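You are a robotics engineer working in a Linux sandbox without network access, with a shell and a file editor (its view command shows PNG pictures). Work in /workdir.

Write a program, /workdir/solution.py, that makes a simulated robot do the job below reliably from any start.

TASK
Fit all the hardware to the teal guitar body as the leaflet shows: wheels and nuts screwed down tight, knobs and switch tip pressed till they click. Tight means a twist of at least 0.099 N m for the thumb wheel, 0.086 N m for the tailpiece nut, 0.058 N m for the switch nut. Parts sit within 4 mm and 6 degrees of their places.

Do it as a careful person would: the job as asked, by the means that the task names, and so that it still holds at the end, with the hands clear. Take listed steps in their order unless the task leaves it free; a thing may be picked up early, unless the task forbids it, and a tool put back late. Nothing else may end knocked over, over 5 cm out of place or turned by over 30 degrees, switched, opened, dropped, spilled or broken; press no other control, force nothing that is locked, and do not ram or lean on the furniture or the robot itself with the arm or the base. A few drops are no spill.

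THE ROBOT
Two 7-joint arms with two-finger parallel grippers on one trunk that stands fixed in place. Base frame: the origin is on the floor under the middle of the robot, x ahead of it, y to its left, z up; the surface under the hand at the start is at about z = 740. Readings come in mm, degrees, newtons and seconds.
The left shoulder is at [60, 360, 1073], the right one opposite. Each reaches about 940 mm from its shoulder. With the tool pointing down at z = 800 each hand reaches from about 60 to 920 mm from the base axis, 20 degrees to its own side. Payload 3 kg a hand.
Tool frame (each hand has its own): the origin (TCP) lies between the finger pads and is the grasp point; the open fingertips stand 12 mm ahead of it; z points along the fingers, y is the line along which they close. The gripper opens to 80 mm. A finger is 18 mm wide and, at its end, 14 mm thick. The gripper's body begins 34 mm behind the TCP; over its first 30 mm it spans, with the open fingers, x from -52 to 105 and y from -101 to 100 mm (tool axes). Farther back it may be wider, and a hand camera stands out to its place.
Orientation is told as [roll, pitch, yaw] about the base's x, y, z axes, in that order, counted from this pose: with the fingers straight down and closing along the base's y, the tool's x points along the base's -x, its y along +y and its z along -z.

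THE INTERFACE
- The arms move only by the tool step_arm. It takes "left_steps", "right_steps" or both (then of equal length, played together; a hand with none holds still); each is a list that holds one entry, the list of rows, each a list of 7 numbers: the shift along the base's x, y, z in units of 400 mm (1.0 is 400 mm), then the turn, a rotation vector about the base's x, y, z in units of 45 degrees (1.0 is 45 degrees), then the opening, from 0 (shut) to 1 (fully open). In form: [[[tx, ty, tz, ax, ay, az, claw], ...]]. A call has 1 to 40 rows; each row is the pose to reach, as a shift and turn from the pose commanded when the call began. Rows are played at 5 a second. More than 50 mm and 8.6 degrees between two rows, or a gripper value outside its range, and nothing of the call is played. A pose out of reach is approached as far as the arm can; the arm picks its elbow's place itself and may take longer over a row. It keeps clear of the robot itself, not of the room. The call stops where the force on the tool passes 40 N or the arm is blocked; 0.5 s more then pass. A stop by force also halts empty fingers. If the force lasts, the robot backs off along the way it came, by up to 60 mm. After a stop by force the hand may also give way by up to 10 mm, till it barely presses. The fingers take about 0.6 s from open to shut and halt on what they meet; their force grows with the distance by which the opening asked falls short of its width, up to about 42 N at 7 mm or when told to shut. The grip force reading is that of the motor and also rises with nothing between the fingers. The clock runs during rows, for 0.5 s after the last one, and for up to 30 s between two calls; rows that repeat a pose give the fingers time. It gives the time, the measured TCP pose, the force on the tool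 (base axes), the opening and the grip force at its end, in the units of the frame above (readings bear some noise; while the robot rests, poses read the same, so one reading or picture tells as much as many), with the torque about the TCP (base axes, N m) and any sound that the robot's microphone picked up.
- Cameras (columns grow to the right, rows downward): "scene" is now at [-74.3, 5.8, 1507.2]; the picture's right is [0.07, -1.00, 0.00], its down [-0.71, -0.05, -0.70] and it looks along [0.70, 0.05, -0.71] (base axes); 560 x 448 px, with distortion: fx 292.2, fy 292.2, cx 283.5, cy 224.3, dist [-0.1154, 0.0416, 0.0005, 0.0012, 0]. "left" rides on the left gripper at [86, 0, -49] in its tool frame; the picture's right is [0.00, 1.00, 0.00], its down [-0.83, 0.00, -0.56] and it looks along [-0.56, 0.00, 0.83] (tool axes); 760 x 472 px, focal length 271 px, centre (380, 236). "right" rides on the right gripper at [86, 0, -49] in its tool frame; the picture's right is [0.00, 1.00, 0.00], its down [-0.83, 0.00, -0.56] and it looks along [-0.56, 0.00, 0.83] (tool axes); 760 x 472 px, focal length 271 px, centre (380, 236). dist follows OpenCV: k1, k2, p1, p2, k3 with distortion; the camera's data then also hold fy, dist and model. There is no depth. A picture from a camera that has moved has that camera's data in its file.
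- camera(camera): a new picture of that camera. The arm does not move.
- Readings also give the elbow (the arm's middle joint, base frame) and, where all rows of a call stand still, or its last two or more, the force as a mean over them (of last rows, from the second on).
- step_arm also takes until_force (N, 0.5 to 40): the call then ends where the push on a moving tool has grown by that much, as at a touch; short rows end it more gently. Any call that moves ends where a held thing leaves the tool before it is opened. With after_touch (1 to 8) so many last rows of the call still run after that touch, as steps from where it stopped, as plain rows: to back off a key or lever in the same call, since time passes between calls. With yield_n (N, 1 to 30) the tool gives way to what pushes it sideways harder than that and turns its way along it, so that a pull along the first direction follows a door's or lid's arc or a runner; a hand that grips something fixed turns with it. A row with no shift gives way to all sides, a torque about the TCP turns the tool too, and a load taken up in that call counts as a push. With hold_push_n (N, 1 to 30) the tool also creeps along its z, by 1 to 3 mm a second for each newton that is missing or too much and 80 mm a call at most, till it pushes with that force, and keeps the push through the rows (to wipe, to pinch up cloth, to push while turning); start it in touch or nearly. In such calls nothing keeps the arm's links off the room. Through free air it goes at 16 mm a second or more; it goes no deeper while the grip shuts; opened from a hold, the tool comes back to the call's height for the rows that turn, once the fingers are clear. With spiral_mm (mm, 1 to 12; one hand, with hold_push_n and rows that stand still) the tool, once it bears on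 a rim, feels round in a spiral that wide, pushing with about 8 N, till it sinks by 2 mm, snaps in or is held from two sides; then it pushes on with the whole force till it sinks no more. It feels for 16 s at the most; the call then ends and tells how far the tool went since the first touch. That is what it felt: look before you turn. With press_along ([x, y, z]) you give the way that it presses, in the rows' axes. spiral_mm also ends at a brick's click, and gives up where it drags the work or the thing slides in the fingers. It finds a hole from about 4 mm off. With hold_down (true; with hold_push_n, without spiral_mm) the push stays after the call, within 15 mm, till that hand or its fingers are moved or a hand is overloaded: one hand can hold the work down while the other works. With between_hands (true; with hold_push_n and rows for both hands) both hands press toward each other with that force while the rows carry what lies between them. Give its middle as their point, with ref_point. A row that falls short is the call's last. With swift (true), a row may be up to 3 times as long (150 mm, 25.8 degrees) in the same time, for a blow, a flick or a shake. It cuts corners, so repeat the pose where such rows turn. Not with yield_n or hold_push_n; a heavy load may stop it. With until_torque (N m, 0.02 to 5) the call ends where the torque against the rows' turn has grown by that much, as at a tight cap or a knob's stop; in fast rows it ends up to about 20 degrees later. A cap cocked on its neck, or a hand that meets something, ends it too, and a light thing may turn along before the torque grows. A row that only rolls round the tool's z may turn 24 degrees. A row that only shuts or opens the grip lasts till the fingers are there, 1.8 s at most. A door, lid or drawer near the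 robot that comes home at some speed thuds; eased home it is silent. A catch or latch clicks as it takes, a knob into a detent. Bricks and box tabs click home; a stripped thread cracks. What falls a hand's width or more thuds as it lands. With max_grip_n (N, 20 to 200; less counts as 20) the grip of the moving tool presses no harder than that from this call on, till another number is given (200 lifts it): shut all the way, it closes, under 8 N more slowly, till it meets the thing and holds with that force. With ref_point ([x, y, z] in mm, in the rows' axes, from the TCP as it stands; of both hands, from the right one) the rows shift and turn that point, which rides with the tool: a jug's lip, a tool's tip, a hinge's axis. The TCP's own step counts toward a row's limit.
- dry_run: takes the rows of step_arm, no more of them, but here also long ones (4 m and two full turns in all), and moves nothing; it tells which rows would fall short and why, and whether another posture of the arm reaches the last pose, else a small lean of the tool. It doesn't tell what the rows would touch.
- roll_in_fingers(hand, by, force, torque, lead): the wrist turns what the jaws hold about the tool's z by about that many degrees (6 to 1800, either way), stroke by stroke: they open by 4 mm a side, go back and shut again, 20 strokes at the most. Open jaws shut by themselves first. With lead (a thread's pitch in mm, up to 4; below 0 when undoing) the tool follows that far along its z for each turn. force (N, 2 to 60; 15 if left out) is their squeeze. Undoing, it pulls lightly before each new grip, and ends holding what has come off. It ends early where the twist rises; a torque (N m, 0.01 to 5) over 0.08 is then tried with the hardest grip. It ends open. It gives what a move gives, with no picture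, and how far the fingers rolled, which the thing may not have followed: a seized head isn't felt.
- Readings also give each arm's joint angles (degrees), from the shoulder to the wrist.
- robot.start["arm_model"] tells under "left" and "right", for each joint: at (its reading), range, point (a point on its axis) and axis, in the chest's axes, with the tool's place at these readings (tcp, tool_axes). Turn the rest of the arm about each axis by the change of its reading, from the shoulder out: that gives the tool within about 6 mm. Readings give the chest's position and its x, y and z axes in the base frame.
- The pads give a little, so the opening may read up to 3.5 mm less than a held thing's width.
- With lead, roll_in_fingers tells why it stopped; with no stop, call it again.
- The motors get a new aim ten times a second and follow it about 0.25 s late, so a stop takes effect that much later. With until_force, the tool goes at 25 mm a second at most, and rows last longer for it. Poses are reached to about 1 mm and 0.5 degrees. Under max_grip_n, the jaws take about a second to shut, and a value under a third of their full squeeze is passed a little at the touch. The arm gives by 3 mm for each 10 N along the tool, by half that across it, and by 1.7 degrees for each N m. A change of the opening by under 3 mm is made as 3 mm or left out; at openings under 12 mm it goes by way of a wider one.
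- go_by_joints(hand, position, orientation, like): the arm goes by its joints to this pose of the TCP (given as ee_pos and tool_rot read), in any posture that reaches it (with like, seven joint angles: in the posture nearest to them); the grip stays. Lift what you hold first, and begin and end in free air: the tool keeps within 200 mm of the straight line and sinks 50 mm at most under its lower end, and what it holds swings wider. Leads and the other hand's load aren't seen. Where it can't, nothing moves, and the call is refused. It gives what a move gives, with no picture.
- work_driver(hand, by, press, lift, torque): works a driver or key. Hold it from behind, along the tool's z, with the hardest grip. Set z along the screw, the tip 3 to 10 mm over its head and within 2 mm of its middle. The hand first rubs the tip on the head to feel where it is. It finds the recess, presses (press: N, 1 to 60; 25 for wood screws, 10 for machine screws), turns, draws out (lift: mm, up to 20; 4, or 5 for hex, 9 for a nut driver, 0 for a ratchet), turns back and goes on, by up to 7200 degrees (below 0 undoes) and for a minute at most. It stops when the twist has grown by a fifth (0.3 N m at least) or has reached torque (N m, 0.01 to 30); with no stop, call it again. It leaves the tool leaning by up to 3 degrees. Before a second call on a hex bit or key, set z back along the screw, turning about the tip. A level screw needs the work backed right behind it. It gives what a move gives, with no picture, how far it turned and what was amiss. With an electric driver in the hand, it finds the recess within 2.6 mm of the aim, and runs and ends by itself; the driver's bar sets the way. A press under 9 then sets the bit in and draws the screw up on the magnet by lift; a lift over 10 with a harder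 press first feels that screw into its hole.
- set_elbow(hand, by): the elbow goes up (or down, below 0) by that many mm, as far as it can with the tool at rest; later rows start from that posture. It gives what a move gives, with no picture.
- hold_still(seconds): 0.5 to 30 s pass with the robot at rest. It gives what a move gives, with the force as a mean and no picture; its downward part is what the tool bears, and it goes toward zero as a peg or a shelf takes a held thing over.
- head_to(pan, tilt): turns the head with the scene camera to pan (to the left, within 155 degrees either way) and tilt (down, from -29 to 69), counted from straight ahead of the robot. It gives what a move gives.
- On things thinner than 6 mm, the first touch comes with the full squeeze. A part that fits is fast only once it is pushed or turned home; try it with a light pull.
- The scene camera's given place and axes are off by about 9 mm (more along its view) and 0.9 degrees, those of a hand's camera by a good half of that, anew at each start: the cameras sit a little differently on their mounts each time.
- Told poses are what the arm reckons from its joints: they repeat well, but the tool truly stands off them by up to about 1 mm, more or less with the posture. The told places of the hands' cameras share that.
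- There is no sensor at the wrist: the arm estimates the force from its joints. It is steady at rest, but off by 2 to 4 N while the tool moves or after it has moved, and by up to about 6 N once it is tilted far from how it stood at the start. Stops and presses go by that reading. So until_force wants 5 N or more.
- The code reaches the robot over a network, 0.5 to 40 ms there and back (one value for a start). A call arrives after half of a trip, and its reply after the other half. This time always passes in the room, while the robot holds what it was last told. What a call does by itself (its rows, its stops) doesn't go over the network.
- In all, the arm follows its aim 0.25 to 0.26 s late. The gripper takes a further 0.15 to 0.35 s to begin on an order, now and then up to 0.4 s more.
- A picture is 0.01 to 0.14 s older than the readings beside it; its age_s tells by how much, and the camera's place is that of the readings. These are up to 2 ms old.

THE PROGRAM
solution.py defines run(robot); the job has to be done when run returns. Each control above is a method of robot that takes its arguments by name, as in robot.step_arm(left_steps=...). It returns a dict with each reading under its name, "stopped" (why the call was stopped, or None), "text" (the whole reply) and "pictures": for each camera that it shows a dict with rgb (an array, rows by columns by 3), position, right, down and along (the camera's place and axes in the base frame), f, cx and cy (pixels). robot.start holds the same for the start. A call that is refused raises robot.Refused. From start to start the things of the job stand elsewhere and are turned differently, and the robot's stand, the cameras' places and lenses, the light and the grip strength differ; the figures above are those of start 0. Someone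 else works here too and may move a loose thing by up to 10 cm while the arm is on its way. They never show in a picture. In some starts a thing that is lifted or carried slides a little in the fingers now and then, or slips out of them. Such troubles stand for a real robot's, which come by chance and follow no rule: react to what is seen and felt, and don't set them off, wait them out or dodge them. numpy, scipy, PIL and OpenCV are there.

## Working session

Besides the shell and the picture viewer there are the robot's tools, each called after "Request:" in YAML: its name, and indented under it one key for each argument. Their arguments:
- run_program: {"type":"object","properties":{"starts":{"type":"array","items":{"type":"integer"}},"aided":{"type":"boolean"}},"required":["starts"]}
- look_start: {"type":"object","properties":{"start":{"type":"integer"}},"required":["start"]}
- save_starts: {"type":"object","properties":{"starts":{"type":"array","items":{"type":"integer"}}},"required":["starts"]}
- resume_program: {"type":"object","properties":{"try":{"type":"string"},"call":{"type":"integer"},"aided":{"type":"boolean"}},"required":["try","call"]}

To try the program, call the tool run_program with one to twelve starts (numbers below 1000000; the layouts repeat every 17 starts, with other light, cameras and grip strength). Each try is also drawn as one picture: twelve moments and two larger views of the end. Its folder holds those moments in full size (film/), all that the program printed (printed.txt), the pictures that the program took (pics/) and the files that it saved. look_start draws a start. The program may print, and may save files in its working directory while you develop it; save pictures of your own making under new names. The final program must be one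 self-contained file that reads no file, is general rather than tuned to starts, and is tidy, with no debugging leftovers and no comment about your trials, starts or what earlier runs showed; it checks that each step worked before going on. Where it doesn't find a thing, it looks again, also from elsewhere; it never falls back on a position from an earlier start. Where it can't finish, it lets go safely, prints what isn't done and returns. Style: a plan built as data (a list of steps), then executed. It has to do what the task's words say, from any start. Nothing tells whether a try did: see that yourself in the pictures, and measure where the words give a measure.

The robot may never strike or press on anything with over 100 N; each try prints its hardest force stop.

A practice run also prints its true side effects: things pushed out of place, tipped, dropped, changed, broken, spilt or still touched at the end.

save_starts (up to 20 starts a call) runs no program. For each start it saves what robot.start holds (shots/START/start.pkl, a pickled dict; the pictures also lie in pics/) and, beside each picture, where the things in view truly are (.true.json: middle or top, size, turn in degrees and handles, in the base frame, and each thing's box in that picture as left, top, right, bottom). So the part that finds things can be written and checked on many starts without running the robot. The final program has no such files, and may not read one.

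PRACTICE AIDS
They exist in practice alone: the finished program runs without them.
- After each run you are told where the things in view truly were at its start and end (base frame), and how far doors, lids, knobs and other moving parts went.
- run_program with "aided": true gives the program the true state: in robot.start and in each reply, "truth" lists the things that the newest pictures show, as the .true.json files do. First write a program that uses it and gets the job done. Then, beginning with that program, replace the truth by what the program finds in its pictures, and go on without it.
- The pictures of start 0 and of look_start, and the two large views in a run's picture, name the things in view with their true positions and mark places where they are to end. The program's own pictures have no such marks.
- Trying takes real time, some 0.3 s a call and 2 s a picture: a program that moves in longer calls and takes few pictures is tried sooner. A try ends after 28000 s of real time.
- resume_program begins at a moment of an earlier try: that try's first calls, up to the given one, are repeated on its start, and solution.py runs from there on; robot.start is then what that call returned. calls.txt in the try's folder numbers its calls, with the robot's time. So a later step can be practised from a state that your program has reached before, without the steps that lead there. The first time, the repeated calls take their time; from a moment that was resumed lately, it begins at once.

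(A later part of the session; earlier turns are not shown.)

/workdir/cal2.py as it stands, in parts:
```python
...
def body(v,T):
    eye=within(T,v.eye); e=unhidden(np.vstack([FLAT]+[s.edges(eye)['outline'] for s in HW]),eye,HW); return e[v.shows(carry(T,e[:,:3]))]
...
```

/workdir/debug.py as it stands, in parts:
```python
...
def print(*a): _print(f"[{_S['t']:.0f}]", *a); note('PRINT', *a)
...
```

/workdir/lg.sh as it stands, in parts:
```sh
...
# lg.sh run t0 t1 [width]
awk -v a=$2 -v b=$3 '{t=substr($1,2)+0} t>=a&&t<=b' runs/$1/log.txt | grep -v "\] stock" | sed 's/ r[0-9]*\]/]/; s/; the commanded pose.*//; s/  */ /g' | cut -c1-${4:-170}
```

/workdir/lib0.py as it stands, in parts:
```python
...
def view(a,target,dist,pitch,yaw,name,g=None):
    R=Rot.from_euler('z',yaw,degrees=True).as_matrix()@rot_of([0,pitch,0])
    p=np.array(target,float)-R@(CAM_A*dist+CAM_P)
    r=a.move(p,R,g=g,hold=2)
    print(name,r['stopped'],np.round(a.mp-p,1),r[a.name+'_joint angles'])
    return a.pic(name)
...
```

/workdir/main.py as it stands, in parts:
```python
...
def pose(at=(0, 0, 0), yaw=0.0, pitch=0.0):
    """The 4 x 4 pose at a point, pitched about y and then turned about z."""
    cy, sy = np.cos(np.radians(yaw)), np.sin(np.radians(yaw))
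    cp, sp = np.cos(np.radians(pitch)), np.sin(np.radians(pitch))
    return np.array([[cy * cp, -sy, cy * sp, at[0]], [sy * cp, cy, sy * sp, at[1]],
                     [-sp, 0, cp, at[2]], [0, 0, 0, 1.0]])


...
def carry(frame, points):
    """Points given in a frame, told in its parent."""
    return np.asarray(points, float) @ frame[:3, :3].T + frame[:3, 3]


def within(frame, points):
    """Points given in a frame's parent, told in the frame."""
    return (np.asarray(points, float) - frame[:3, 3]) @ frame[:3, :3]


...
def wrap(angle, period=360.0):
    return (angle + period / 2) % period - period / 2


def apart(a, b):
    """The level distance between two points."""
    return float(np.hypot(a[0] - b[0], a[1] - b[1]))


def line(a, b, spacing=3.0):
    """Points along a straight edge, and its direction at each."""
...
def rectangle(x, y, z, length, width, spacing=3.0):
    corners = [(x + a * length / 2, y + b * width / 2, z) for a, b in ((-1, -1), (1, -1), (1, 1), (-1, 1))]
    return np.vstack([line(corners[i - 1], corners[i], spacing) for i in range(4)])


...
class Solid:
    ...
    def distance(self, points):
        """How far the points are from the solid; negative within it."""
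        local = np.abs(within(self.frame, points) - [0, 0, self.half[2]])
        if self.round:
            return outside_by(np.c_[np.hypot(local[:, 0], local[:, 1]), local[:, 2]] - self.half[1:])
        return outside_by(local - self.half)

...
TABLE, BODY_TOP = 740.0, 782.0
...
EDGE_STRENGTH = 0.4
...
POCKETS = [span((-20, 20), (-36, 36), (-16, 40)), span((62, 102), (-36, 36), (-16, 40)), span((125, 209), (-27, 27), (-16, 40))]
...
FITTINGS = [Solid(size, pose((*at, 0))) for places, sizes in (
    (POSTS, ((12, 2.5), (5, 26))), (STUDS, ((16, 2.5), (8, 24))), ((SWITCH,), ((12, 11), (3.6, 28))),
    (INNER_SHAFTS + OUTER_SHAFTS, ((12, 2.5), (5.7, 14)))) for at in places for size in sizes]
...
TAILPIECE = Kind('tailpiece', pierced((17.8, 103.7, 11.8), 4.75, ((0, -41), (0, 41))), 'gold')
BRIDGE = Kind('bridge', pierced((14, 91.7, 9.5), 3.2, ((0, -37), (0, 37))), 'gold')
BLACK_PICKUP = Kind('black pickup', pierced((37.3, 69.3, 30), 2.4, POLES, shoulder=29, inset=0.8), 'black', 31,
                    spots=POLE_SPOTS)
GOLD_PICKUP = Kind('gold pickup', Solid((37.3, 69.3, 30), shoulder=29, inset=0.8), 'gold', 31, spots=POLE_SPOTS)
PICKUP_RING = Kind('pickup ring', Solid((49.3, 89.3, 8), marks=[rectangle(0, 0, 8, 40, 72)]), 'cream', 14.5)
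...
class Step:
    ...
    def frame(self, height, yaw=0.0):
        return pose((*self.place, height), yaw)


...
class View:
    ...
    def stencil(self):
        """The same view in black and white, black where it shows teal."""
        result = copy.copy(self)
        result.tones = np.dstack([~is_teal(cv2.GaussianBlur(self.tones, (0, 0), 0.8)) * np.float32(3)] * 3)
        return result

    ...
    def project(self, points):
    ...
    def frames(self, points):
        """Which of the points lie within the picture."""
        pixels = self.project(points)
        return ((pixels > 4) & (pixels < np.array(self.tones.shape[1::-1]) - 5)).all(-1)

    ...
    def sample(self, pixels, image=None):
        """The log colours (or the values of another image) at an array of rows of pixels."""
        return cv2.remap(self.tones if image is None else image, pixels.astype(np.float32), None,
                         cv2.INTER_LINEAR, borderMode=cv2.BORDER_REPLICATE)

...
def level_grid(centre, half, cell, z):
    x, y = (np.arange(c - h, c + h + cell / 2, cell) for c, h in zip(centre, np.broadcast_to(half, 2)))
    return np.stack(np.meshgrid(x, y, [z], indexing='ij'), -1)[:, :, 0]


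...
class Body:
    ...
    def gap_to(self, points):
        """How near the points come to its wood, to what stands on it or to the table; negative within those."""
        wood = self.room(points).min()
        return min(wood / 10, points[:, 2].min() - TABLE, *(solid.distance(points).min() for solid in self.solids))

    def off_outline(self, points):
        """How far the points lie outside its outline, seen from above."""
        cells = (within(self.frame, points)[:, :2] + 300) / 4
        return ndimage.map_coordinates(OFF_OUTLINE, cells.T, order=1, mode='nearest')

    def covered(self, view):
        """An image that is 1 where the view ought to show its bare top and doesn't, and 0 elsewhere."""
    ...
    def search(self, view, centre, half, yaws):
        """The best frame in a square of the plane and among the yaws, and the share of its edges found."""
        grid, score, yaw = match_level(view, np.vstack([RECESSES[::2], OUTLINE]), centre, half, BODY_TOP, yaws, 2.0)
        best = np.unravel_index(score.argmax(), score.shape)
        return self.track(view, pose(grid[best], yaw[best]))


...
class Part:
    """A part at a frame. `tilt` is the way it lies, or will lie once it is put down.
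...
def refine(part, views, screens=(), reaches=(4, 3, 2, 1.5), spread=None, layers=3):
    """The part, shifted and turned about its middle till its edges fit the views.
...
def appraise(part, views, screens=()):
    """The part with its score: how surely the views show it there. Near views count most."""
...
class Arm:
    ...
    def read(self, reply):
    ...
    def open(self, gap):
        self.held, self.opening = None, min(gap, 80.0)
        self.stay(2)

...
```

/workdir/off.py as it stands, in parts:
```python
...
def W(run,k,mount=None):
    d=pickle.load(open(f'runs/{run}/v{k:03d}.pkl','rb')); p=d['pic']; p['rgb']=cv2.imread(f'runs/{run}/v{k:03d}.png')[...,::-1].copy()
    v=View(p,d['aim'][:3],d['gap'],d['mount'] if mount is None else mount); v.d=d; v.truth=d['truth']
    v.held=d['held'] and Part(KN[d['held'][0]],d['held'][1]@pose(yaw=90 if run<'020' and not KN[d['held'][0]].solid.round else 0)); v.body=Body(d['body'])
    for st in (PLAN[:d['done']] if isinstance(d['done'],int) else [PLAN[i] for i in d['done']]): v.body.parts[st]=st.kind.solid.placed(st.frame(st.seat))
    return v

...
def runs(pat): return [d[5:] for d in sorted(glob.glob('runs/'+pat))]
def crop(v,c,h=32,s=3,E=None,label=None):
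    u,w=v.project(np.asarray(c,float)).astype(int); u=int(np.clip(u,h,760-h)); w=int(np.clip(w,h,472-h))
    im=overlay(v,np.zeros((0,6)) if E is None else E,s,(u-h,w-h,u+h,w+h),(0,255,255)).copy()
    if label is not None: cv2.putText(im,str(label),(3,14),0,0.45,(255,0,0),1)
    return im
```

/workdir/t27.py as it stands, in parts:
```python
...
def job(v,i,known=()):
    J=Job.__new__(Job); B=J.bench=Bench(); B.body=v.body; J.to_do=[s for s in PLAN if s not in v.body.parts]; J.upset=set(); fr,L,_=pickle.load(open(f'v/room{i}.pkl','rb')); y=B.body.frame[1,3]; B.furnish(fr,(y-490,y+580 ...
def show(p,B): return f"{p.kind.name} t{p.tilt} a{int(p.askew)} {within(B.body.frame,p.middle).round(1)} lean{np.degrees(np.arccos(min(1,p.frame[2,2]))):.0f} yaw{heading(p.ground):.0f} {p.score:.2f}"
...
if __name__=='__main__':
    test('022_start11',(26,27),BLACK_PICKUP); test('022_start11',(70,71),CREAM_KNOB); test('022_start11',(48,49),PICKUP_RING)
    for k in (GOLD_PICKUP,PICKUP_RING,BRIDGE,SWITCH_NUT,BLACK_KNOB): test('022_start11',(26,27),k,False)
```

```bash
cd /workdir; grep -A10 "def held" src_022/60_bench.py; cat > t30.py <<'E'
from off import *
import re
CASES=[]
for r in runs('026_*'):
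    L=open(f'runs/{r}/log.txt').read().split('\n')
    for n,l in enumerate(L):
        m=re.search(r'PRINT (.*?): the .* has left the fingers',l)
        if m:
            ks=[int(x[1]) for x in (re.search(r'\] look (\d+)',q) for q in L[n:n+14]) if x][:2]
            if len(ks)==2: CASES.append((r,tuple(ks),m[1],l.split()[0]))
if __name__=='__main__':
  ims=[]
  for r,ks,name,t in CASES:
    Vs=[W(r,k) for k in ks]; b=Vs[-1].body
    T={tuple(t['centre']):t for v in Vs for t in v.truth or [] if t['name'].endswith(name) and not any(st.kind.name==name and apart(within(b.frame,t['centre']),st.place)<3 for st in b.parts)}
    on=[t for t in T.values() if t['centre'][2]>765]
    print(r,ks,name,t,[(within(b.frame,t['centre']).round(),t.get('tilt'),t['yaw']) for t in T.values()])
    for t in on[:1]:
        ims.append(np.hstack([crop(v,t['centre'],90,2,label=f'{r[9:]} {name}') for v in Vs]))
  while len(ims)%3: ims.append(ims[0]*0)
  cv2.imwrite('v/a.png',np.vstack([np.hstack(ims[i:i+3]) for i in range(0,len(ims),3)])[...,::-1])
E
python3 t30.py
```

```text
    def held(self, part, aim):
        """The part in the tool's frame, once the fingers have closed at the aim and squared it."""
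        squared = part.kind.lying(part.tilt, part.ground[:3, 3], aim[3] - self.turn % (part.turns or 1))
        frame = np.linalg.inv(tool_pose(aim)) @ squared.frame
        frame[1, 3] -= within(tool_pose(aim), squared.middle)[1]
        return Part(part.kind, frame, part.tilt - self.righting)


def grips_of(part, pitches, skews=(0,), alongs=(0,)):
    """Groups of grips with these pitches, skews and offsets at which the fingers span the part, the plainest first."""
    turns = (90, 270) if part.kind.long else range(0, 360, 90 if part.turns else 15)
026_start17 (37, 38) black pickup [810 [(array([ 172., -160.,  -22.]), 90, 163.0)]
026_start17 (89, 90) cream knob [1405 [(array([-130.,  -96.,   13.]), 90, -151.0), (array([-227.,  128.,  -34.]), 0, -121.0)]
026_start18 (48, 49) pickup ring [962 [(array([-305.,   -1.,  -38.]), 0, 140.0), (array([-65.,  19.,  29.]), 6, -71.0)]
026_start18 (166, 167) switch nut [1635 []
026_start19 (26, 27) bridge [486 [(array([-137.,   44.,    7.]), 0, -122.0)]
026_start19 (57, 58) pickup ring [1002 [(array([-128.,   16.,   18.]), 35, -83.0)]
026_start20 (40, 41) gold pickup [851 [(array([ 87., -10.,  15.]), 180, 88.0)]
026_start20 (65, 66) pickup ring [1084 [(array([-93.,   1.,  28.]), 19, -56.0)]
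026_start21 (52, 53) pickup ring [970 [(array([-18., -20.,  13.]), 22, 106.0)]
026_start22 (12, 13) tailpiece [138 [(array([-152.,   39.,    6.]), 0, 69.0)]
026_start22 (42, 43) black pickup [851 [(array([-77.,  -1.,  24.]), 57, 92.0)]
026_start23 (25, 26) bridge [478 [(array([-174.,   19.,    7.]), 0, 108.0)]
026_start23 (97, 98) black knob [1465 [(array([ 312., -128.,  -34.]), 0, -64.0), (array([230.,  88., -34.]), 0, -21.0)]
026_start24 (43, 44) pickup ring [901 [(array([-260.,  -81.,  -38.]), 0, 92.0)]
026_start24 (66, 67) switch tip [1204 []
026_start25 (30, 31) tailpiece nut [644 [(array([196., -53., -37.]), 0, -174.0)]
026_start25 (45, 46) gold pickup [896 [(array([-137.,  242.,  -27.]), 180, 92.0)]
026_start27 (69, 70) cream knob [1360 [(array([343.,  13., -35.]), 180, -39.0)]
026_start27 (257, 258) cream knob [2859 [(array([ 381., -160.,  -35.]), 180, 105.0)]
026_start28 (34, 35) black pickup [853 [(array([-79.,  -3.,  27.]), 36, 90.0)]
026_start28 (198, 199) pickup ring [2174 [(array([-130.,   34.,   18.]), 35, 78.0), (array([-368., -138.,  -38.]), 0, 164.0)]
```

View /workdir/v/a.png

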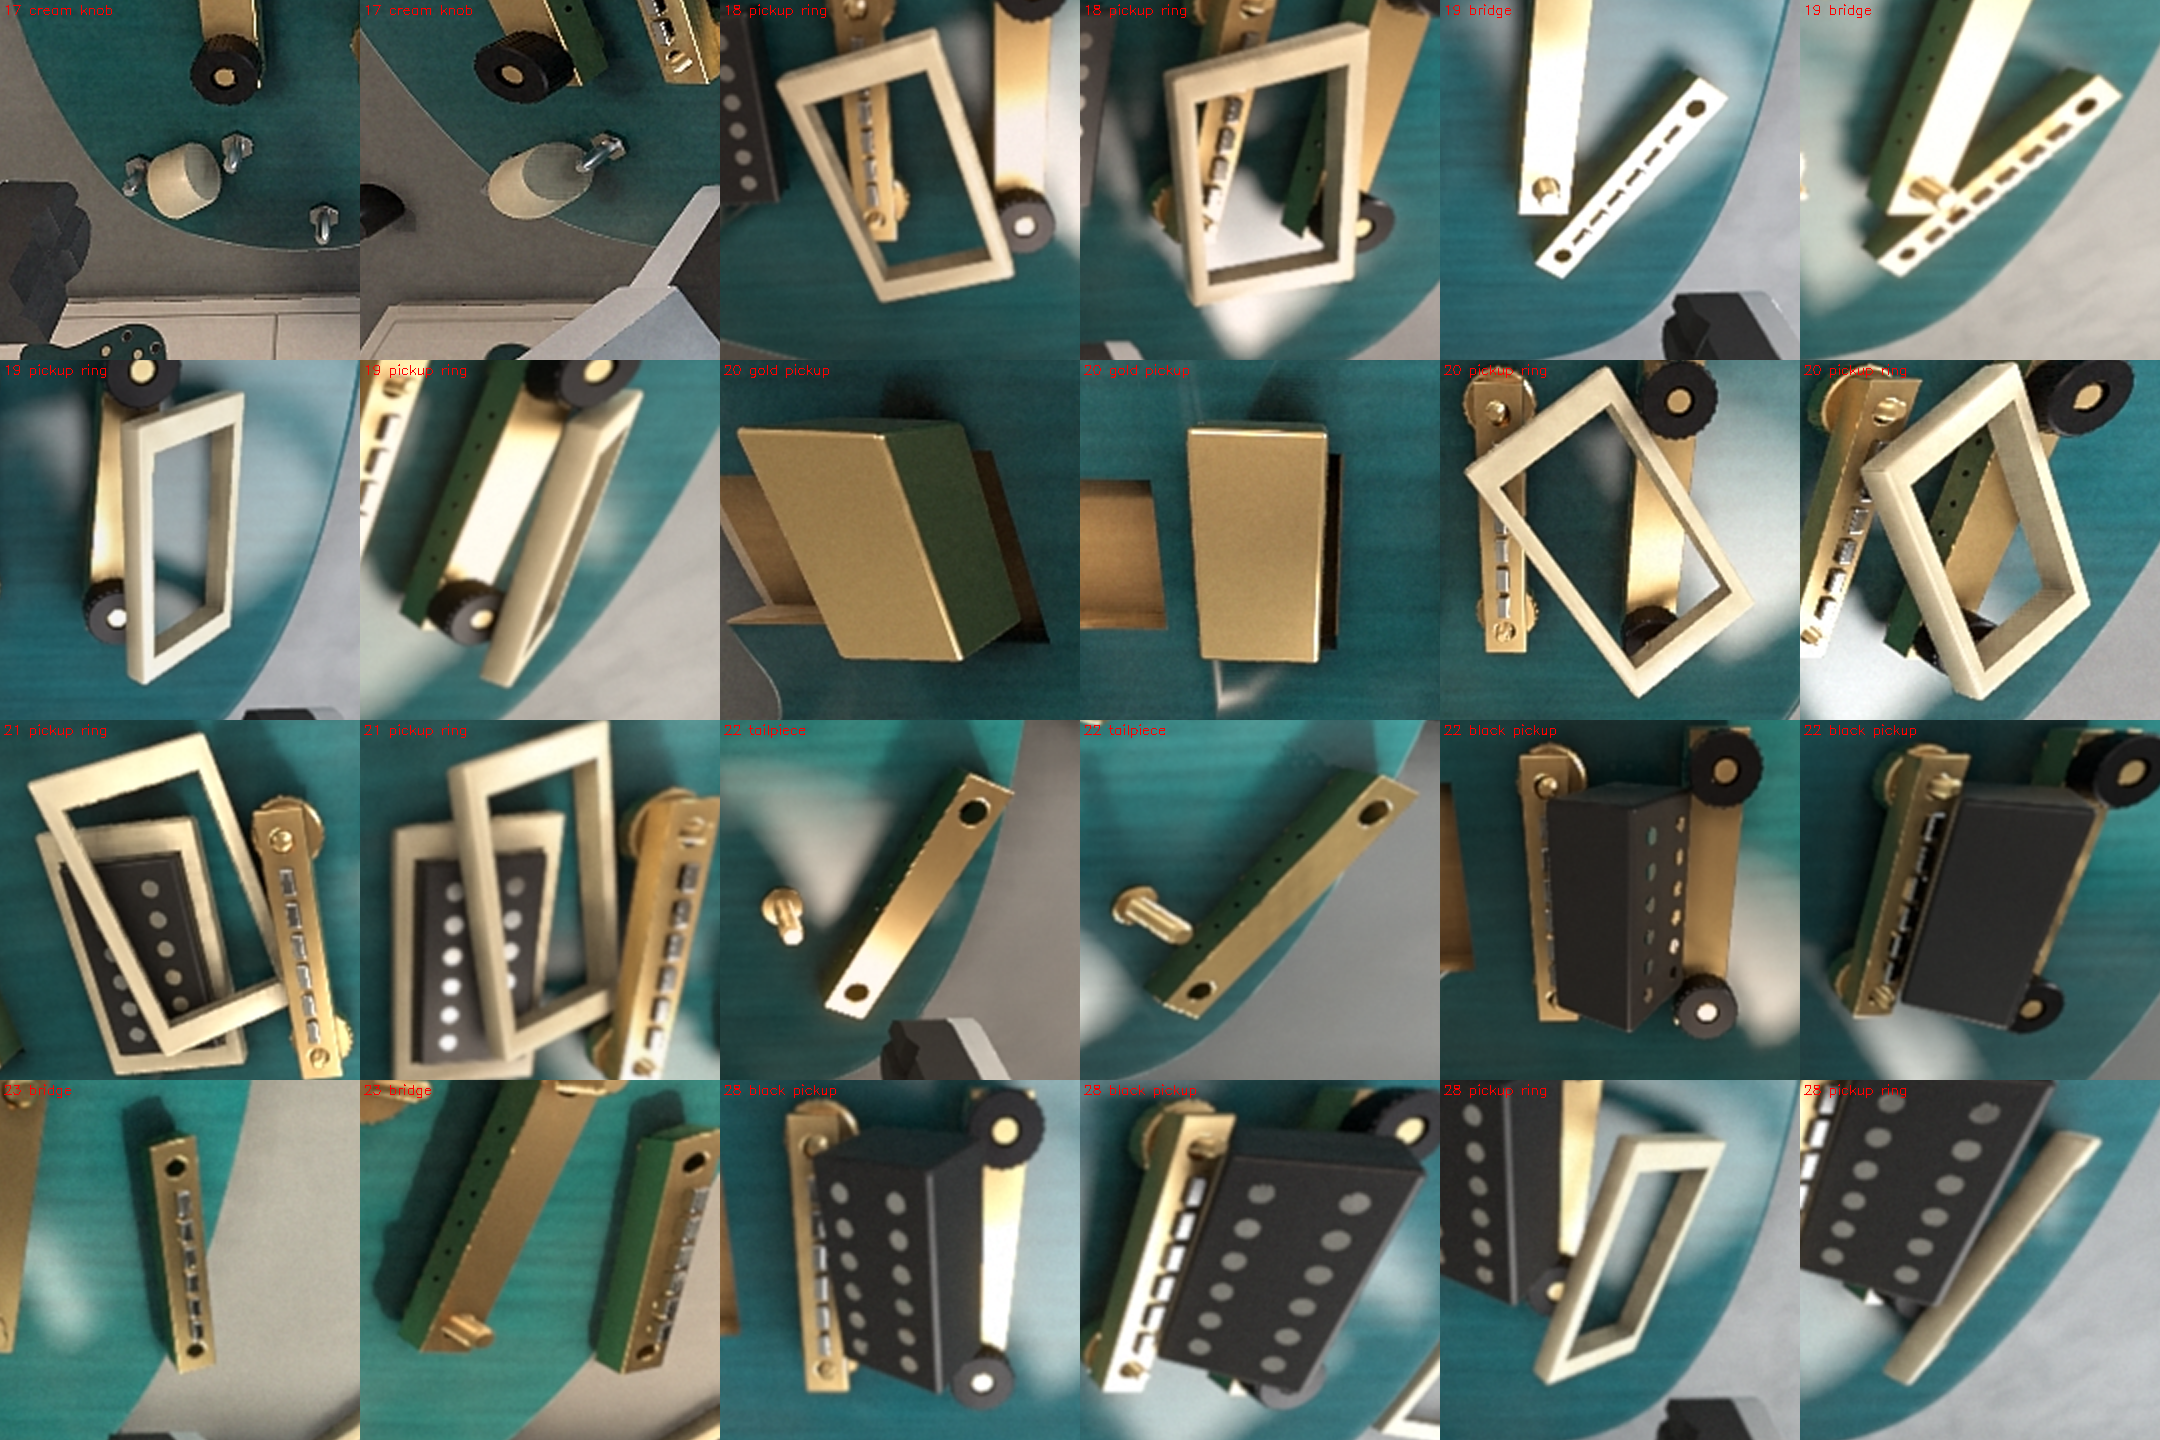

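```bash
cd /workdir; f(){ echo "== $1"; awk -v a=$2 -v b=$3 '{t=substr($1,2)+0} t>=a&&t<=b' runs/026_start$1/log.txt | grep -E "\] (way|inspect|took|PRINT|   >|which|hold|lowered|spiral|drag)" | sed 's/ r[0-9]*\]/]/; s/; the commanded pose.*//; s/  */ /g' | cut -c1-170 | head -$4; }; f 20 1084 1460 16; f 19 1002 1100 6; f 18 962 1300 22; f 22 851 1650 14; f 28 853 1100 8; f 25 896 1400 24
```

```text
== 20
[1084 #635] > step_arm stopped in row 13 (left hand): the held thing left the tool
[1084 #635] PRINT pickup ring: the pickup ring has left the fingers; looking again
[1136 #672] way pickup ring [503. 73.6 785.9] 0 left Grip(turn=270, pitch=0, skew=0, along=30, room=7, righting=0) [578.1 227.4 754.8 -90. 0. ]
[1149 #679] inspect pickup ring [502.7 79.5 786.1] [-0.3 5.9 0.1] 0.63 [('pickup ring', 0.63)]
[1154 #681] took pickup ring [ 0.2 -4. 1.5 -0.5 0.1] 35.40
[1155 #682] PRINT pickup ring: the fingers did not get hold of the pickup ring; looking again
[1284 #795] way pickup ring [498.3 73.2 786.1] 0 left Grip(turn=270, pitch=0, skew=0, along=30, room=7, righting=0) [578.1 227.4 754.8 -90. 0. ]
[1299 #802] inspect pickup ring [498.4 73.1 786. ] [ 0.1 -0.1 -0.1] 0.52 [('pickup ring', 0.52)]
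[1303 #804] took pickup ring [ 1.2 0.3 -0.4 -1.4 0.3] 36.40
[1304 #805] PRINT pickup ring: the fingers did not get hold of the pickup ring; looking again
[1346 #838] way pickup ring [496.1 73.6 786.2] 0 left Grip(turn=270, pitch=0, skew=0, along=30, room=7, righting=0) [578.1 227.4 754.8 -90. -0. ]
[1377 #843] inspect pickup ring [503.7 86.2 786.2] [ 7.6 12.7 -0. ] 0.59 [('pickup ring', 0.59)]
[1377 #843] way pickup ring [503.7 86.2 786.2] 0 left Grip(turn=270, pitch=0, skew=0, along=15, room=4, righting=0) [578.1 242.4 754.8 -90. 0. ]
[1383 #849] inspect pickup ring [504.3 85.7 786.4] [ 0.6 -0.5 0.2] 0.49 [('pickup ring', 0.49)]
[1388 #851] took pickup ring [-0.9 -1.3 0.1 -2.2 -0.3] 35.40
[1389 #852] PRINT pickup ring: the fingers did not get hold of the pickup ring; looking again
== 19
[1002 #590] PRINT pickup ring: the pickup ring has left the fingers; looking again
[1056 #627] way pickup ring [475.1 114.8 785.9] 0 left Grip(turn=270, pitch=0, skew=0, along=-15, room=7, righting=0) [556. 270.3 754.8 -90. 0. ]
[1069 #634] inspect pickup ring [475.1 115. 785.9] [ 0. 0.2 -0. ] 0.52 [('pickup ring', 0.52)]
[1078 #636] took pickup ring [ 0.1 -5.6 3.1 -1.6 -0.4] 28.80
[1080 #637] > step_arm left hand out of reach, approached as far as the arm can: row 1 (row 1: the arm can't take that pose from this posture; short by 0.0 mm and 3.0 deg
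[1080 #637] PRINT pickup ring: the fingers did not get hold of the pickup ring; looking again
== 18
[962 #530] PRINT pickup ring: the pickup ring has left the fingers; looking again
[1072 #635] way pickup ring [633.9 384.7 744.4] 0 left Grip(turn=270, pitch=0, skew=0, along=0, room=7, righting=0) None
[1084 #640] inspect pickup ring [633.6 384. 744.4] [-0.3 -0.7 0. ] 0.96 [('pickup ring', np.float64(0.77)), ('black pickup', 0.0), ('gold pickup', 0.27)]
[1089 #642] took pickup ring [ 0.3 0.1 -0. 0.3 0. ] 48.80
[1094 #647] hold 0.85 [-0. 0. -0.5] [0.2 0. 0.1] 48.80
[1099 #650] > step_arm stopped in row 7 (left hand): the force on the tool changed by as much as was asked
[1099 #650] lowered False 10.15 [ 0.2 -0.8 10.1 -0.2 0.1] 0.90
[1101 #655] hold 0.85 [-0. 0. -0.] [0.2 0. 0.1] 48.80
[1106 #658] > step_arm stopped in row 7 (left hand): the force on the tool changed by as much as was asked
[1106 #658] lowered False 10.37 [ 0.6 -0.5 10.4 -0.2 0.1] 0.80
[1108 #663] hold 0.84 [-0. 0. 0.] [0.2 0. 0.1] 48.80
[1113 #666] > step_arm stopped in row 7 (left hand): the force on the tool changed by as much as was asked
[1113 #666] lowered False 10.44 [ 0.3 -0.2 10.4 -0.3 -0.1] 1.60
[1114 #667] PRINT pickup ring: the pickup ring does not go in; looking again
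[1241 #785] way pickup ring [616.7 355.8 744.1] 0 left Grip(turn=270, pitch=0, skew=0, along=0, room=7, righting=0) None
[1253 #790] inspect pickup ring [616.3 355.2 744.5] [-0.4 -0.6 0.4] 0.85 [('pickup ring', 0.85), ('black pickup', 0.0), ('gold pickup', 0.0)]
[1258 #792] took pickup ring [ 0.7 -0.5 -0.1 -0.1 0.1] 48.80
[1264 #797] hold 0.82 [0.7 0. 0.1] [-0.3 0. -0. ] 48.80
[1269 #800] > step_arm stopped in row 8 (left hand): the force on the tool changed by as much as was asked
[1269 #800] lowered False 9.42 [ 0.4 -0.2 9.4 0.3 0.1] -0.10
[1271 #805] hold 0.83 [-0. 0. 0.] [-0.3 0. -0. ] 48.80
[1276 #808] > step_arm stopped in row 7 (left hand): the force on the tool changed by as much as was asked
== 22
[851 #484] PRINT black pickup: the black pickup has left the fingers; looking again
[916 #527] which way black pickup 90 [0.01, 0.03]
[972 #549] which way black pickup 90 [0.02, 0.01]
[1033 #573] which way black pickup 90 [0.02, 0.02]
[1097 #597] which way black pickup 90 [0.02, 0.01]
[1162 #621] which way black pickup 90 [0.01, 0.01]
[1216 #643] which way black pickup 90 [0.01, 0]
[1272 #665] which way black pickup 90 [0.01, 0.01]
[1325 #685] which way black pickup 90 [0.14, 0.01]
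[1325 #685] way black pickup [ 463.4 -136.6 800.7] 90 right Grip(turn=0, pitch=50, skew=0.0, along=5, room=7, righting=90) [ 470.6 -356. 763.9 60. -30. ]
[1336 #692] inspect black pickup [ 466.2 -147. 800.6] [ 2.9 -10.4 -0. ] 0.28 [('black pickup', 0.0)]
[1357 #705] PRINT black pickup: the black pickup could not be picked up; looking again
[1432 #749] which way black pickup 90 [0.02, 0.06]
[1432 #749] way black pickup [ 463. -137.8 800.8] 90 right Grip(turn=0, pitch=50, skew=0.0, along=5, room=7, righting=90) [ 470.6 -356. 763.9 60. -30. ]
== 28
[853 #462] PRINT black pickup: the black pickup has left the fingers; looking again
[913 #503] which way black pickup 90 [0.25, 0.01]
[968 #523] which way black pickup 90 [0.24, 0.02]
[1020 #543] which way black pickup 90 [0.32, 0.02]
[1074 #563] which way black pickup 90 [0.26, 0.02]
== 25
[896 #504] PRINT gold pickup: the gold pickup has left the fingers; looking again
[975 #552] which way gold pickup 0 [0.02, -1]
[975 #552] way gold pickup [686.4 105.9 755.1] 180 left Grip(turn=0, pitch=-20, skew=20, along=0, room=7, righting=0) [556.2 233.7 771.3 -60. -20. ]
[999 #557] inspect gold pickup [687. 105.4 754.7] [ 0.6 -0.5 -0.3] 0.85 [('gold pickup', np.float64(0.68))]
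[1004 #559] took gold pickup [ 0.1 -0.3 -0.1 -0.1 -0.1] 78.10
[1041 #584] which way gold pickup 0 [0.02, -1]
[1041 #584] way gold pickup [556.3 234.3 754.7] 180 left Grip(turn=180, pitch=50, skew=0.0, along=5, room=7, righting=90) [556.2 266.7 758.3 90. 50. ]
[1057 #591] inspect gold pickup [556. 235. 754.4] [-0.4 0.7 -0.4] 0.83 [('gold pickup', 0.83)]
[1063 #593] took gold pickup [-0.2 0.5 -0.4 -0.1 0.2] 70.00
[1099 #616] which way gold pickup 0 [0.02, -1]
[1099 #616] way gold pickup [556.3 261.2 754.8] 180 left Grip(turn=180, pitch=50, skew=0.0, along=5, room=7, righting=90) [556.2 266.7 758.3 90. 50. ]
[1109 #621] inspect gold pickup [555.9 262. 754.4] [-0.4 0.7 -0.4] 0.83 [('gold pickup', 0.83)]
[1114 #623] took gold pickup [-0.5 0.1 0.6 -0.1 -0.1] 70.00
[1148 #646] which way gold pickup 0 [0.02, -1]
[1148 #646] way gold pickup [556.1 259.8 754.8] 180 left Grip(turn=180, pitch=50, skew=0.0, along=5, room=7, righting=90) [556.2 266.7 758.3 90. 50. ]
[1157 #651] inspect gold pickup [555.7 260.4 754.4] [-0.3 0.6 -0.4] 0.88 [('gold pickup', 0.88)]
[1162 #653] took gold pickup [-0.2 -0.3 0.2 0. 0. ] 70.00
[1196 #676] which way gold pickup 0 [0.01, -1]
[1196 #676] way gold pickup [555.8 260.5 754.5] 180 left Grip(turn=180, pitch=50, skew=0.0, along=5, room=7, righting=90) [556.2 266.7 758.3 90. 50. ]
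[1205 #681] inspect gold pickup [555.9 261.1 754.2] [ 0.1 0.7 -0.3] 0.81 [('gold pickup', 0.81)]
[1210 #683] took gold pickup [ 0.1 0.2 -0.3 0.4 -0.2] 70.00
[1245 #706] which way gold pickup 0 [0.01, -1]
[1245 #706] way gold pickup [556.9 260.8 754.7] 180 left Grip(turn=180, pitch=50, skew=0.0, along=5, room=7, righting=90) [556.2 266.7 758.3 90. 50. ]
[1256 #711] inspect gold pickup [556.5 261.3 754.3] [-0.5 0.5 -0.3] 0.83 [('gold pickup', 0.83)]
```

```bash
cd /workdir
cat > t31.py <<'E'
from t27 import *
CASES=[('022_start11',(26,27),BLACK_PICKUP),('026_start18',(48,49),PICKUP_RING),('026_start19',(57,58),PICKUP_RING),('026_start20',(65,66),PICKUP_RING),('026_start21',(52,53),PICKUP_RING),
 ('026_start22',(42,43),BLACK_PICKUP),('026_start28',(34,35),BLACK_PICKUP),('026_start28',(198,199),PICKUP_RING),('022_start11',(48,49),PICKUP_RING),('026_start20',(40,41),GOLD_PICKUP),('026_start19',(26,27),BRIDGE),('026_start22',(12,13),TAILPIECE)]
def load(run,ks,kind):
    i=int(run.split('start')[1])%17; Vs=[W(run,k) for k in ks]; J=job(Vs[-1],i); b=J.bench.body
    T=[t for v in Vs for t in v.truth if t['name'].endswith(kind.name) and t['centre'][2]>765 and not any(st.kind is kind and apart(within(b.frame,t['centre']),st.place)<3 for st in b.parts)][0]
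    return J,Vs,T
def relief(body):
    grid = level_grid((0, 0), 300, 2, 0)
    points = grid.reshape(-1, 3)
    heights = np.where(body.off_outline(carry(body.frame, points)) < 0, 0, TABLE - BODY_TOP)
    for pocket in POCKETS:
        heights[pocket.distance(points) < 0] = pocket.frame[2, 3]
    for solid in (*FITTINGS, *body.parts.values()):
        middle = solid.frame[2, 3] + solid.half[2]
        heights = np.where(solid.distance(points + (0, 0, middle)) < -1, np.maximum(heights, middle + solid.half[2]), heights)
    return heights.reshape(grid.shape[:2])
def edge_gaps(view):
    uu,uv,vv=np.moveaxis(view.structure,2,0)
    way=np.arctan2(2*uv,uu-vv)/2; strong=np.sqrt(np.hypot(uu-vv,2*uv))
    ridge=(strong>EDGE_STRENGTH)
    c,s=np.cos(way),np.sin(way); V,U=np.indices(way.shape).astype(np.float32)
    for k in (1,-1): ridge&=strong>=cv2.remap(strong,U+k*c,V+k*s,cv2.INTER_LINEAR)
    return np.array([cv2.distanceTransform((~(ridge&(np.abs(wrap(way-t,np.pi))<np.pi/14))).astype(np.uint8),cv2.DIST_L2,3) for t in np.arange(12)*np.pi/12])
def search(views, kind, body, rs=0, N=3000, IT=30, wr=0.5, keep=3):
    chance, heights = np.random.default_rng(rs), relief(body)
    covers=[body.covered(v)-2*(v.stencil().tones[...,0]==0) for v in views]; gaps=[edge_gaps(v) for v in views]
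    solid=kind.solid; x,y,z=solid.half
    edges=np.vstack([rectangle(0,0,h,2*x,2*y,10) for h in (-z,z)]+[line((a,b,-z),(a,b,z),10) for a in (x,-x) for b in (y,-y) if z>10]+([rectangle(0,0,z,40,72,10)] if kind is PICKUP_RING else []))
    inner=edges[:,:3]*(1-2/solid.half)
    if kind is PICKUP_RING: inner=np.vstack([rectangle(0,0,h,44.6,80.6,6)[:,:3] for h in (-z,z)])
    grid=level_grid((0,0),220,3,15); g=carry(body.frame,grid)
    odds=np.min([ndimage.gaussian_filter(v.sample(v.project(g),body.covered(v)),5) for v in views],axis=0).ravel()**2+1e-9
    at=chance.choice(grid.reshape(-1,3),N,p=odds/odds.sum())
    turns=Rotation.from_euler('yz',np.c_[chance.uniform(-1,1,N)*(90 if kind.may_tip else 45),chance.uniform(0,360,N)],degrees=True).as_matrix()
    def rate(at,turns,spread):
        R=turns.transpose(0,2,1); cloud=inner@R+at[:,None]*(1,1,0)
        at[:,2]=(ndimage.map_coordinates(heights,np.moveaxis(cloud[...,:2]+300,2,0)/2,order=0)-cloud[...,2]).max(1)+lift
        cloud[...,2]+=at[:,2:]; cloud=carry(body.frame,cloud); pts=carry(body.frame,edges[:,:3]@R+at[:,None]); ways=edges[:,3:]@R@body.frame[:3,:3].T
        m=0
        for v,c,gp in zip(views,covers,gaps):
            px=v.project(pts); du,dv=np.moveaxis(v.project(pts+ways)-px,2,0); b=np.round(np.arctan2(du,-dv)*12/np.pi).astype(int)%12
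            u,w=np.moveaxis(np.clip(np.round(px).astype(int),0,(759,471)),2,0)
            m=m+(v.frames(pts)/(1+(gp[b,w,u]/(12*spread))**2)).mean(1)+wr*v.sample(v.project(cloud),cv2.GaussianBlur(c,(0,0),8*spread)).mean(1)
        return m
    for spread in np.geomspace(1,0.15,IT):
        lift=chance.normal(0,1,N)
        at=at+chance.normal(0,6*spread,(N,3)); turns=Rotation.from_rotvec(chance.normal(0,10*spread,(N,3)),degrees=True).as_matrix()@turns
        m=rate(at,turns,spread)
        best=np.argsort(-m.reshape(30,-1),1)[:,np.arange(N//30)%(N//30//keep)]+np.arange(30)[:,None]*(N//30); best=best.ravel()
        at,turns,m=at[best],turns[best],m[best]
    out=[]
    for i in range(0,N,N//30):
        f=pose(at[i]); f[:3,:3]=turns[i]; out.append(Part(kind,body.frame@f@pose((0,0,-z)),0,m[i],True))
    return sorted(out,key=lambda p:-p.score)
if __name__=='__main__':
  for n in map(int,sys.argv[1:]):
    if n>=len(CASES): continue
    run,ks,kind=CASES[n]; J,Vs,T=load(run,ks,kind); B=J.bench; body=B.body; screens=body.bulk+body.solids; t=time.time()
    P=search(Vs,kind,body); t1=time.time()
    F=sorted([appraise(refine(p,Vs,screens,(5,4,3,2,1.5)),Vs,screens) for p in P[:8]],key=lambda p:-p.score)
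    print(run,f'{t1-t:.0f}s',within(body.frame,T['centre']).round(),T.get('tilt'),T['yaw'],'hits',[int(np.linalg.norm(p.middle-T['centre'])<4) for p in P[:12]],'\n    ',show(P[0],B),'\n    ',show(F[0],B),f'gap {body.gap_to(F[0].outer_points):.1f}',flush=True)
E
cat > par2.sh <<'E'
export OMP_NUM_THREADS=1 OPENBLAS_NUM_THREADS=1; (python $1 0 1 2 3 4 5 > /tmp/a.txt 2>&1 & python $1 6 7 8 9 10 11 > /tmp/b.txt 2>&1; wait); cat /tmp/a.txt /tmp/b.txt
E
chmod +x par2.sh; ./par2.sh t31.py
```

```text
022_start11 7s [-110.   -3.   27.] 23 89.0 hits [1, 1, 1, 1, 1, 1, 1, 1, 1, 1, 1, 1] 
     black pickup t0 a1 [-110.2   -3.3   25.2] lean24 yaw91 1.86 
     black pickup t0 a1 [-109.    -3.6   26.4] lean23 yaw89 0.88 gap -1.1
026_start18 7s [-65.  19.  29.] 6 -71.0 hits [1, 1, 1, 1, 1, 1, 1, 1, 1, 1, 1, 1] 
     pickup ring t0 a1 [-66.2  19.6  28.1] lean8 yaw109 2.13 
     pickup ring t0 a1 [-66.   19.2  28.5] lean7 yaw109 0.85 gap 0.9
026_start19 7s [-128.   16.   18.] 35 -83.0 hits [1, 1, 1, 1, 1, 1, 1, 1, 1, 1, 1, 1] 
     pickup ring t0 a1 [-127.8   14.8   18.1] lean36 yaw-84 2.17 
     pickup ring t0 a1 [-127.9   15.    18.3] lean35 yaw-83 0.91 gap 0.9
026_start20 7s [-93.   1.  28.] 19 -56.0 hits [1, 1, 1, 1, 1, 1, 1, 1, 1, 1, 1, 1] 
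     pickup ring t0 a1 [-92.2   0.8  29.2] lean20 yaw125 1.92 
     pickup ring t0 a1 [-92.1   0.8  28.7] lean19 yaw125 0.90 gap 0.9
026_start21 7s [-18. -20.  13.] 22 106.0 hits [1, 1, 1, 1, 1, 1, 1, 1, 1, 1, 1, 1] 
     pickup ring t0 a1 [-18.1 -20.3  14.3] lean23 yaw107 1.87 
     pickup ring t0 a1 [-18.4 -20.3  14.6] lean22 yaw-73 0.80 gap -1.0
026_start22 6s [-77.  -1.  24.] 57 92.0 hits [1, 1, 1, 1, 1, 1, 1, 1, 1, 1, 1, 1] 
     black pickup t0 a1 [-78.6  -0.4  23.1] lean52 yaw93 1.47 
     black pickup t0 a1 [-77.6  -0.4  23.1] lean56 yaw92 0.77 gap -1.0
026_start28 8s [-79.  -3.  27.] 36 90.0 hits [1, 1, 1, 1, 1, 1, 1, 1, 1, 1, 1, 1] 
     black pickup t0 a1 [-79.9  -4.   26.2] lean141 yaw96 1.45 
     black pickup t0 a1 [-80.1  -3.7  25.2] lean142 yaw96 0.79 gap -1.3
026_start28 7s [-130.   34.   18.] 35 78.0 hits [1, 1, 1, 1, 1, 1, 1, 1, 1, 1, 1, 1] 
     pickup ring t0 a1 [-131.    32.7   17.1] lean39 yaw79 2.28 
     pickup ring t0 a1 [-131.    32.4   18.5] lean36 yaw78 0.85 gap 1.0
022_start11 7s [-139.   16.    7.] 4 84.0 hits [1, 1, 1, 1, 1, 1, 1, 1, 1, 1, 1, 1] 
     pickup ring t0 a1 [-137.7   16.9    5.3] lean3 yaw83 2.37 
     pickup ring t0 a1 [-137.7   16.6    5.3] lean4 yaw84 0.95 gap -0.9
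026_start20 5s [ 87. -10.  15.] 180 88.0 hits [1, 1, 1, 1, 1, 1, 1, 1, 1, 1, 1, 1] 
     gold pickup t0 a1 [ 87.8 -10.   13.9] lean2 yaw88 1.72 
     gold pickup t0 a1 [ 88.1 -10.   14.1] lean4 yaw-92 0.81 gap -0.9
026_start19 5s [-137.   44.    7.] 0 -122.0 hits [1, 1, 1, 1, 1, 1, 0, 0, 0, 1, 1, 0] 
     bridge t0 a1 [-140.2   45.9    7.1] lean37 yaw-122 2.27 
     bridge t0 a1 [-139.5   45.3    7.2] lean44 yaw-123 0.63 gap -1.3
026_start22 4s [-152.   39.    6.] 0 69.0 hits [0, 0, 0, 0, 0, 0, 0, 0, 0, 0, 0, 0] 
     tailpiece t0 a1 [-155.6   38.     9.9] lean35 yaw-109 2.09 
     tailpiece t0 a1 [-155.4   38.7    8.3] lean44 yaw68 0.61 gap -2.2
```

```bash
cd /workdir; for k in 17 18 19 22 23 24 25 26 27; do echo "== $k"; awk '/DONE switch nut/{f=1} /DONE switch tip|Stopping/{f=0} f' runs/026_start$k/log.txt | grep -E "\] (way|took|PRINT|hold|lowered|spiral|in place|which)|snap" | sed 's/ #[0-9]* r[0-9]*\]/]/; s/; the commanded pose.*//; s/  */ /g; s/switch tip//g; s/Grip(turn=//; s/, skew.*righting=0)//' | cut -c1-120 | awk '/ way /{n=0; buf=""} {buf=buf"\n"$0} /hold|lowered|spiral|PRINT|in place/{print buf; buf=""}' | grep -v '^$' | head -22; done
```

```text
== 17
[1344] way  [ 534.4 -204. 746. ] 90 right 0, pitch=50 None
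[1355] took  [-0.6 0.4 -0.1 0.1 0. ] 11.10
[1362] hold 0.78 [-0.4 -1.5 -0. ] [ 0. -0.4 0. ] 11.10
[1366] lowered True 24.38 [ 0.7 -0. 2.4 -0.2 -0. ] 1.40
[1372] in place  0.81 [ 0.1 -0.4 25.1]
[1384] > step_arm heard: snap
[1387] in place  0.83 [-0.2 -0.2 17.9]
== 18
[1886] way  [ 701.8 -147.4 746. ] 90 right 0, pitch=50 None
[1902] took  [-0.6 -0.1 0.2 0.3 0. ] 11.00
[1911] hold 0.99 [ 0.1 -0.1 -0.5] [-0. -0.3 0. ] 11.00
[1916] lowered False 25.69 [ 0.2 -0.6 3.7 0.1 -0. ] 0.50
[1920] hold 0.83 [ 1. -0.2 -0.5] [-0. -2.1 -0. ] 11.00
[1925] lowered False 27.88 [ 0.8 -0.1 5.9 -0.4 -0.1] -0.40
[1931] spiral 23.29 [ 0.5 -1.8 1.2 -0.2 -0.8] 0.30
[1936] in place  0.75 [-0. -0.1 24.1]
[1957] PRINT : the  did not click; looking again
[1984] in place  0.73 [ 0.2 -0. 22.3]
[1986] in place  0.72 [ 0.4 -0. 22.4]
[2001] > step_arm heard: snap
[2004] in place  0.70 [ 0. -0.1 17.8]
== 19
[1543] way  [ 529.3 -249.5 745.9] 90 right 0, pitch=50 None
[1561] took  [ 0.5 0.3 -0.8 0.1 -0.1] 11.00
[1571] hold 0.53 [-1.2 1.9 0.1] [ 0. 0.2 -0. ] 11.00
[1575] lowered False 28.17 [ 0.2 -0.1 6.2 0.1 0. ] -1.50
[1583] spiral 23.64 [-0.4 1.8 1.6 1.2 -0.4] -0.40
[1588] in place  0.49 [-0.1 -0.3 24.7]
[1602] > step_arm heard: snap
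[1605] in place  0.68 [-0.3 0.1 16.9]
== 22
[2190] way  [ 527.1 -297.8 746. ] 90 right 0, pitch=50 None
[2202] took  [ 0.8 0.3 -0.3 0.1 -0.3] 11.10
[2212] hold 0.82 [-0.2 -0.1 0.1] [-0. -1. -0.] 11.10
[2217] lowered False 24.14 [ 0.4 0.1 2.2 -0.1 0.1] 0.20
[2222] in place  0.71 [ 0.1 -0.3 24.9]
[2236] > step_arm heard: snap
[2239] in place  0.80 [-0.4 -0.4 17.8]
== 23
[1176] way  [ 527.4 -300.5 746. ] 90 right 0, pitch=50 None
[1190] took  [ 0.1 -0.1 -0.2 0.1 0.1] 10.90
[1198] hold 0.91 [-0.5 -0.1 0. ] [-0. -1.2 -0. ] 10.90
[1203] lowered False 25.11 [-0.1 -0.4 3.1 0.4 0.2] -0.50
[1207] hold 0.93 [-0.2 -0.1 0.1] [-0. -1.2 -0. ] 10.90
[1212] lowered False 24.51 [ 0.1 -0. 2.5 -0. 0.1] 2.10
[1216] hold 0.96 [-0.4 -0.1 0.2] [ 0. -1.4 -0. ] 10.90
[1221] lowered False 24.74 [-0.1 0.4 2.8 -0.1 0.1] 0.50
[1222] PRINT : the  does not go in; looking again
[1269] in place  0.09 [ 0. 0. 16.8]
[1273] in place  0.22 [-0.3 -0.1 16. ]
[1278] in place  0.09 [-0.1 -0.1 21.6]
[1296] way  [ 527.2 -298.4 746.1] 90 right 0, pitch=50 None
[1311] took  [-0.7 0.4 -0.1 -0.3 0. ] 10.90
[1319] hold 0.91 [-0.3 -0.1 0.5] [-0. -2.1 0. ] 10.90
[1324] lowered False 24.94 [ 0.3 -0.2 2.9 -0.2 -0. ] 1.30
[1328] hold 0.97 [-0.1 -0.1 0.1] [ 0. -1.8 -0. ] 10.90
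[1333] lowered False 24.15 [ 0.1 -0.4 2.2 -0.4 0.2] -0.90
[1338] in place  0.74 [-0.1 -0.3 24.5]
[1352] > step_arm heard: snap
[1355] in place  0.63 [-0.3 -0.2 17.1]
== 24
[1185] way  [ 653.9 -276. 746. ] 90 right 0, pitch=50 None
[1197] took  [ 0.3 0.4 0.1 -0.4 -0.1] 10.80
[1204] PRINT : the  has left the fingers; looking again
[1233] in place  0.25 [ 0.1 0.3 16.3]
[1238] in place  0.25 [-0.2 -0.1 15.5]
[1243] in place  0.15 [ 0. 0.2 22.1]
[1344] way  [ 653.1 -277. 746. ] 90 right 0, pitch=50 None
[1356] took  [0.3 0.4 0.2 0.1 0.3] 10.80
[1364] hold 0.97 [ 0.7 -0.1 -0.1] [ 0. -0.9 0. ] 10.80
[1368] lowered False 24.94 [-0.1 -0.4 2.9 0.2 -0. ] 3.60
[1373] hold 0.98 [ 0.2 -0.1 -0.1] [ 0. -0.9 0. ] 10.80
[1378] lowered False 24.88 [ 0.6 -0.4 2.9 0.2 0.2] 4.40
[1382] hold 0.97 [ 0.1 -0.1 -0. ] [ 0. -0.8 -0. ] 10.80
[1387] lowered False 25.24 [ 0.4 -0.5 3.2 0. -0. ] 4.50
[1388] PRINT : the  does not go in; looking again
[1437] in place  0.27 [ 0.1 -0.1 16.3]
[1441] in place  0.17 [ 0.1 -0.1 16.2]
[1446] in place  0.14 [ 0.1 -0.1 21.7]
[1458] way  [ 656.6 -275.2 746. ] 90 right 0, pitch=50 None
[1469] took  [-0.3 0.1 -0. 0.4 0.2] 10.80
[1477] hold 0.99 [ 0.3 -0. -0.1] [-0. -0.9 -0. ] 10.80
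[1482] lowered False 27.08 [-0.1 -0.4 5.1 -0.1 0.3] 2.70
== 25
[2534] way  [ 555. -350.6 746. ] 90 right 0, pitch=50 None
[2553] took  [ 0. -0.2 -0.6 -0. 0. ] 11.20
[2564] hold 0.95 [ 0.1 0.1 -0.2] [ 0. -0.6 0. ] 11.20
[2569] lowered False 25.16 [ 0.3 -0.4 3.2 -0.3 0.3] 1.50
[2573] hold 0.95 [-0. 0. 0.] [-0. -0.4 0. ] 11.20
[2578] lowered False 24.94 [ 0.3 -0.5 3. -0.1 0.4] 1.70
[2582] hold 0.96 [ 0.1 0. -0.1] [ 0. -0.3 0. ] 11.20
[2587] lowered False 24.77 [ 0.3 -0.3 2.7 -0.4 -0.2] 0.90
[2588] PRINT : the  does not go in; looking again
[2638] in place  0.18 [ 0.1 -0.2 16.2]
[2642] in place  0.32 [-0.5 0. 21.7]
[2647] in place  0.53 [-0.4 0.1 21.9]
[2649] in place  0.53 [-0.1 0.1 26. ]
[2667] PRINT : the  did not click; looking again
[2707] in place  0.22 [ 0.1 -0.1 21.6]
[2711] in place  0.35 [ 0.2 -0.1 16.7]
[2716] in place  0.58 [-0.4 0. 21.9]
[2718] in place  0.34 [-0.1 0.2 22.6]
[2718] PRINT : the  is not on its shaft; looking again
[2749] in place  0.14 [ 0.1 -0.2 16.8]
[2754] in place  0.40 [-0.2 -0.1 21.5]
[2760] in place  0.53 [ 0. -0.1 22.3]
== 26
[1152] way  [ 544.3 -220.7 745.9] 90 right 0, pitch=50 None
[1171] took  [-0.3 -0.1 -0.4 -0.2 0.3] 10.80
[1182] hold 0.93 [ 0.6 0.1 -0.4] [ 0. -2.1 -0. ] 10.80
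[1186] lowered False 28.23 [0. 0.5 6.2 0. 0.1] 1.40
[1193] spiral 22.95 [ 0.7 -1.4 0.8 -0.4 -0.7] 0.90
[1198] in place  0.72 [-0.2 -0.3 22.5]
[1210] > step_arm heard: snap
[1214] in place  0.71 [ 0.2 -0.1 16.8]
== 27
[1244] way  [ 627.6 -302.8 746.1] 90 right 0, pitch=50 None
[1255] took  [ 0.2 0.4 -0.8 0. 0. ] 10.80
[1266] hold 0.95 [ 0.1 0.1 -0.1] [-0. -1.7 0. ] 10.80
[1270] lowered False 26.40 [-0.3 0. 4.4 0.3 0.1] 2.20
[1276] spiral 22.80 [-0.1 0.1 0.7 0.1 -0.6] 2.50
[1281] in place  0.62 [-0.4 -0. 23.6]
[1295] > step_arm heard: snap
[1298] in place  0.62 [-0.7 -0.2 17. ]
```

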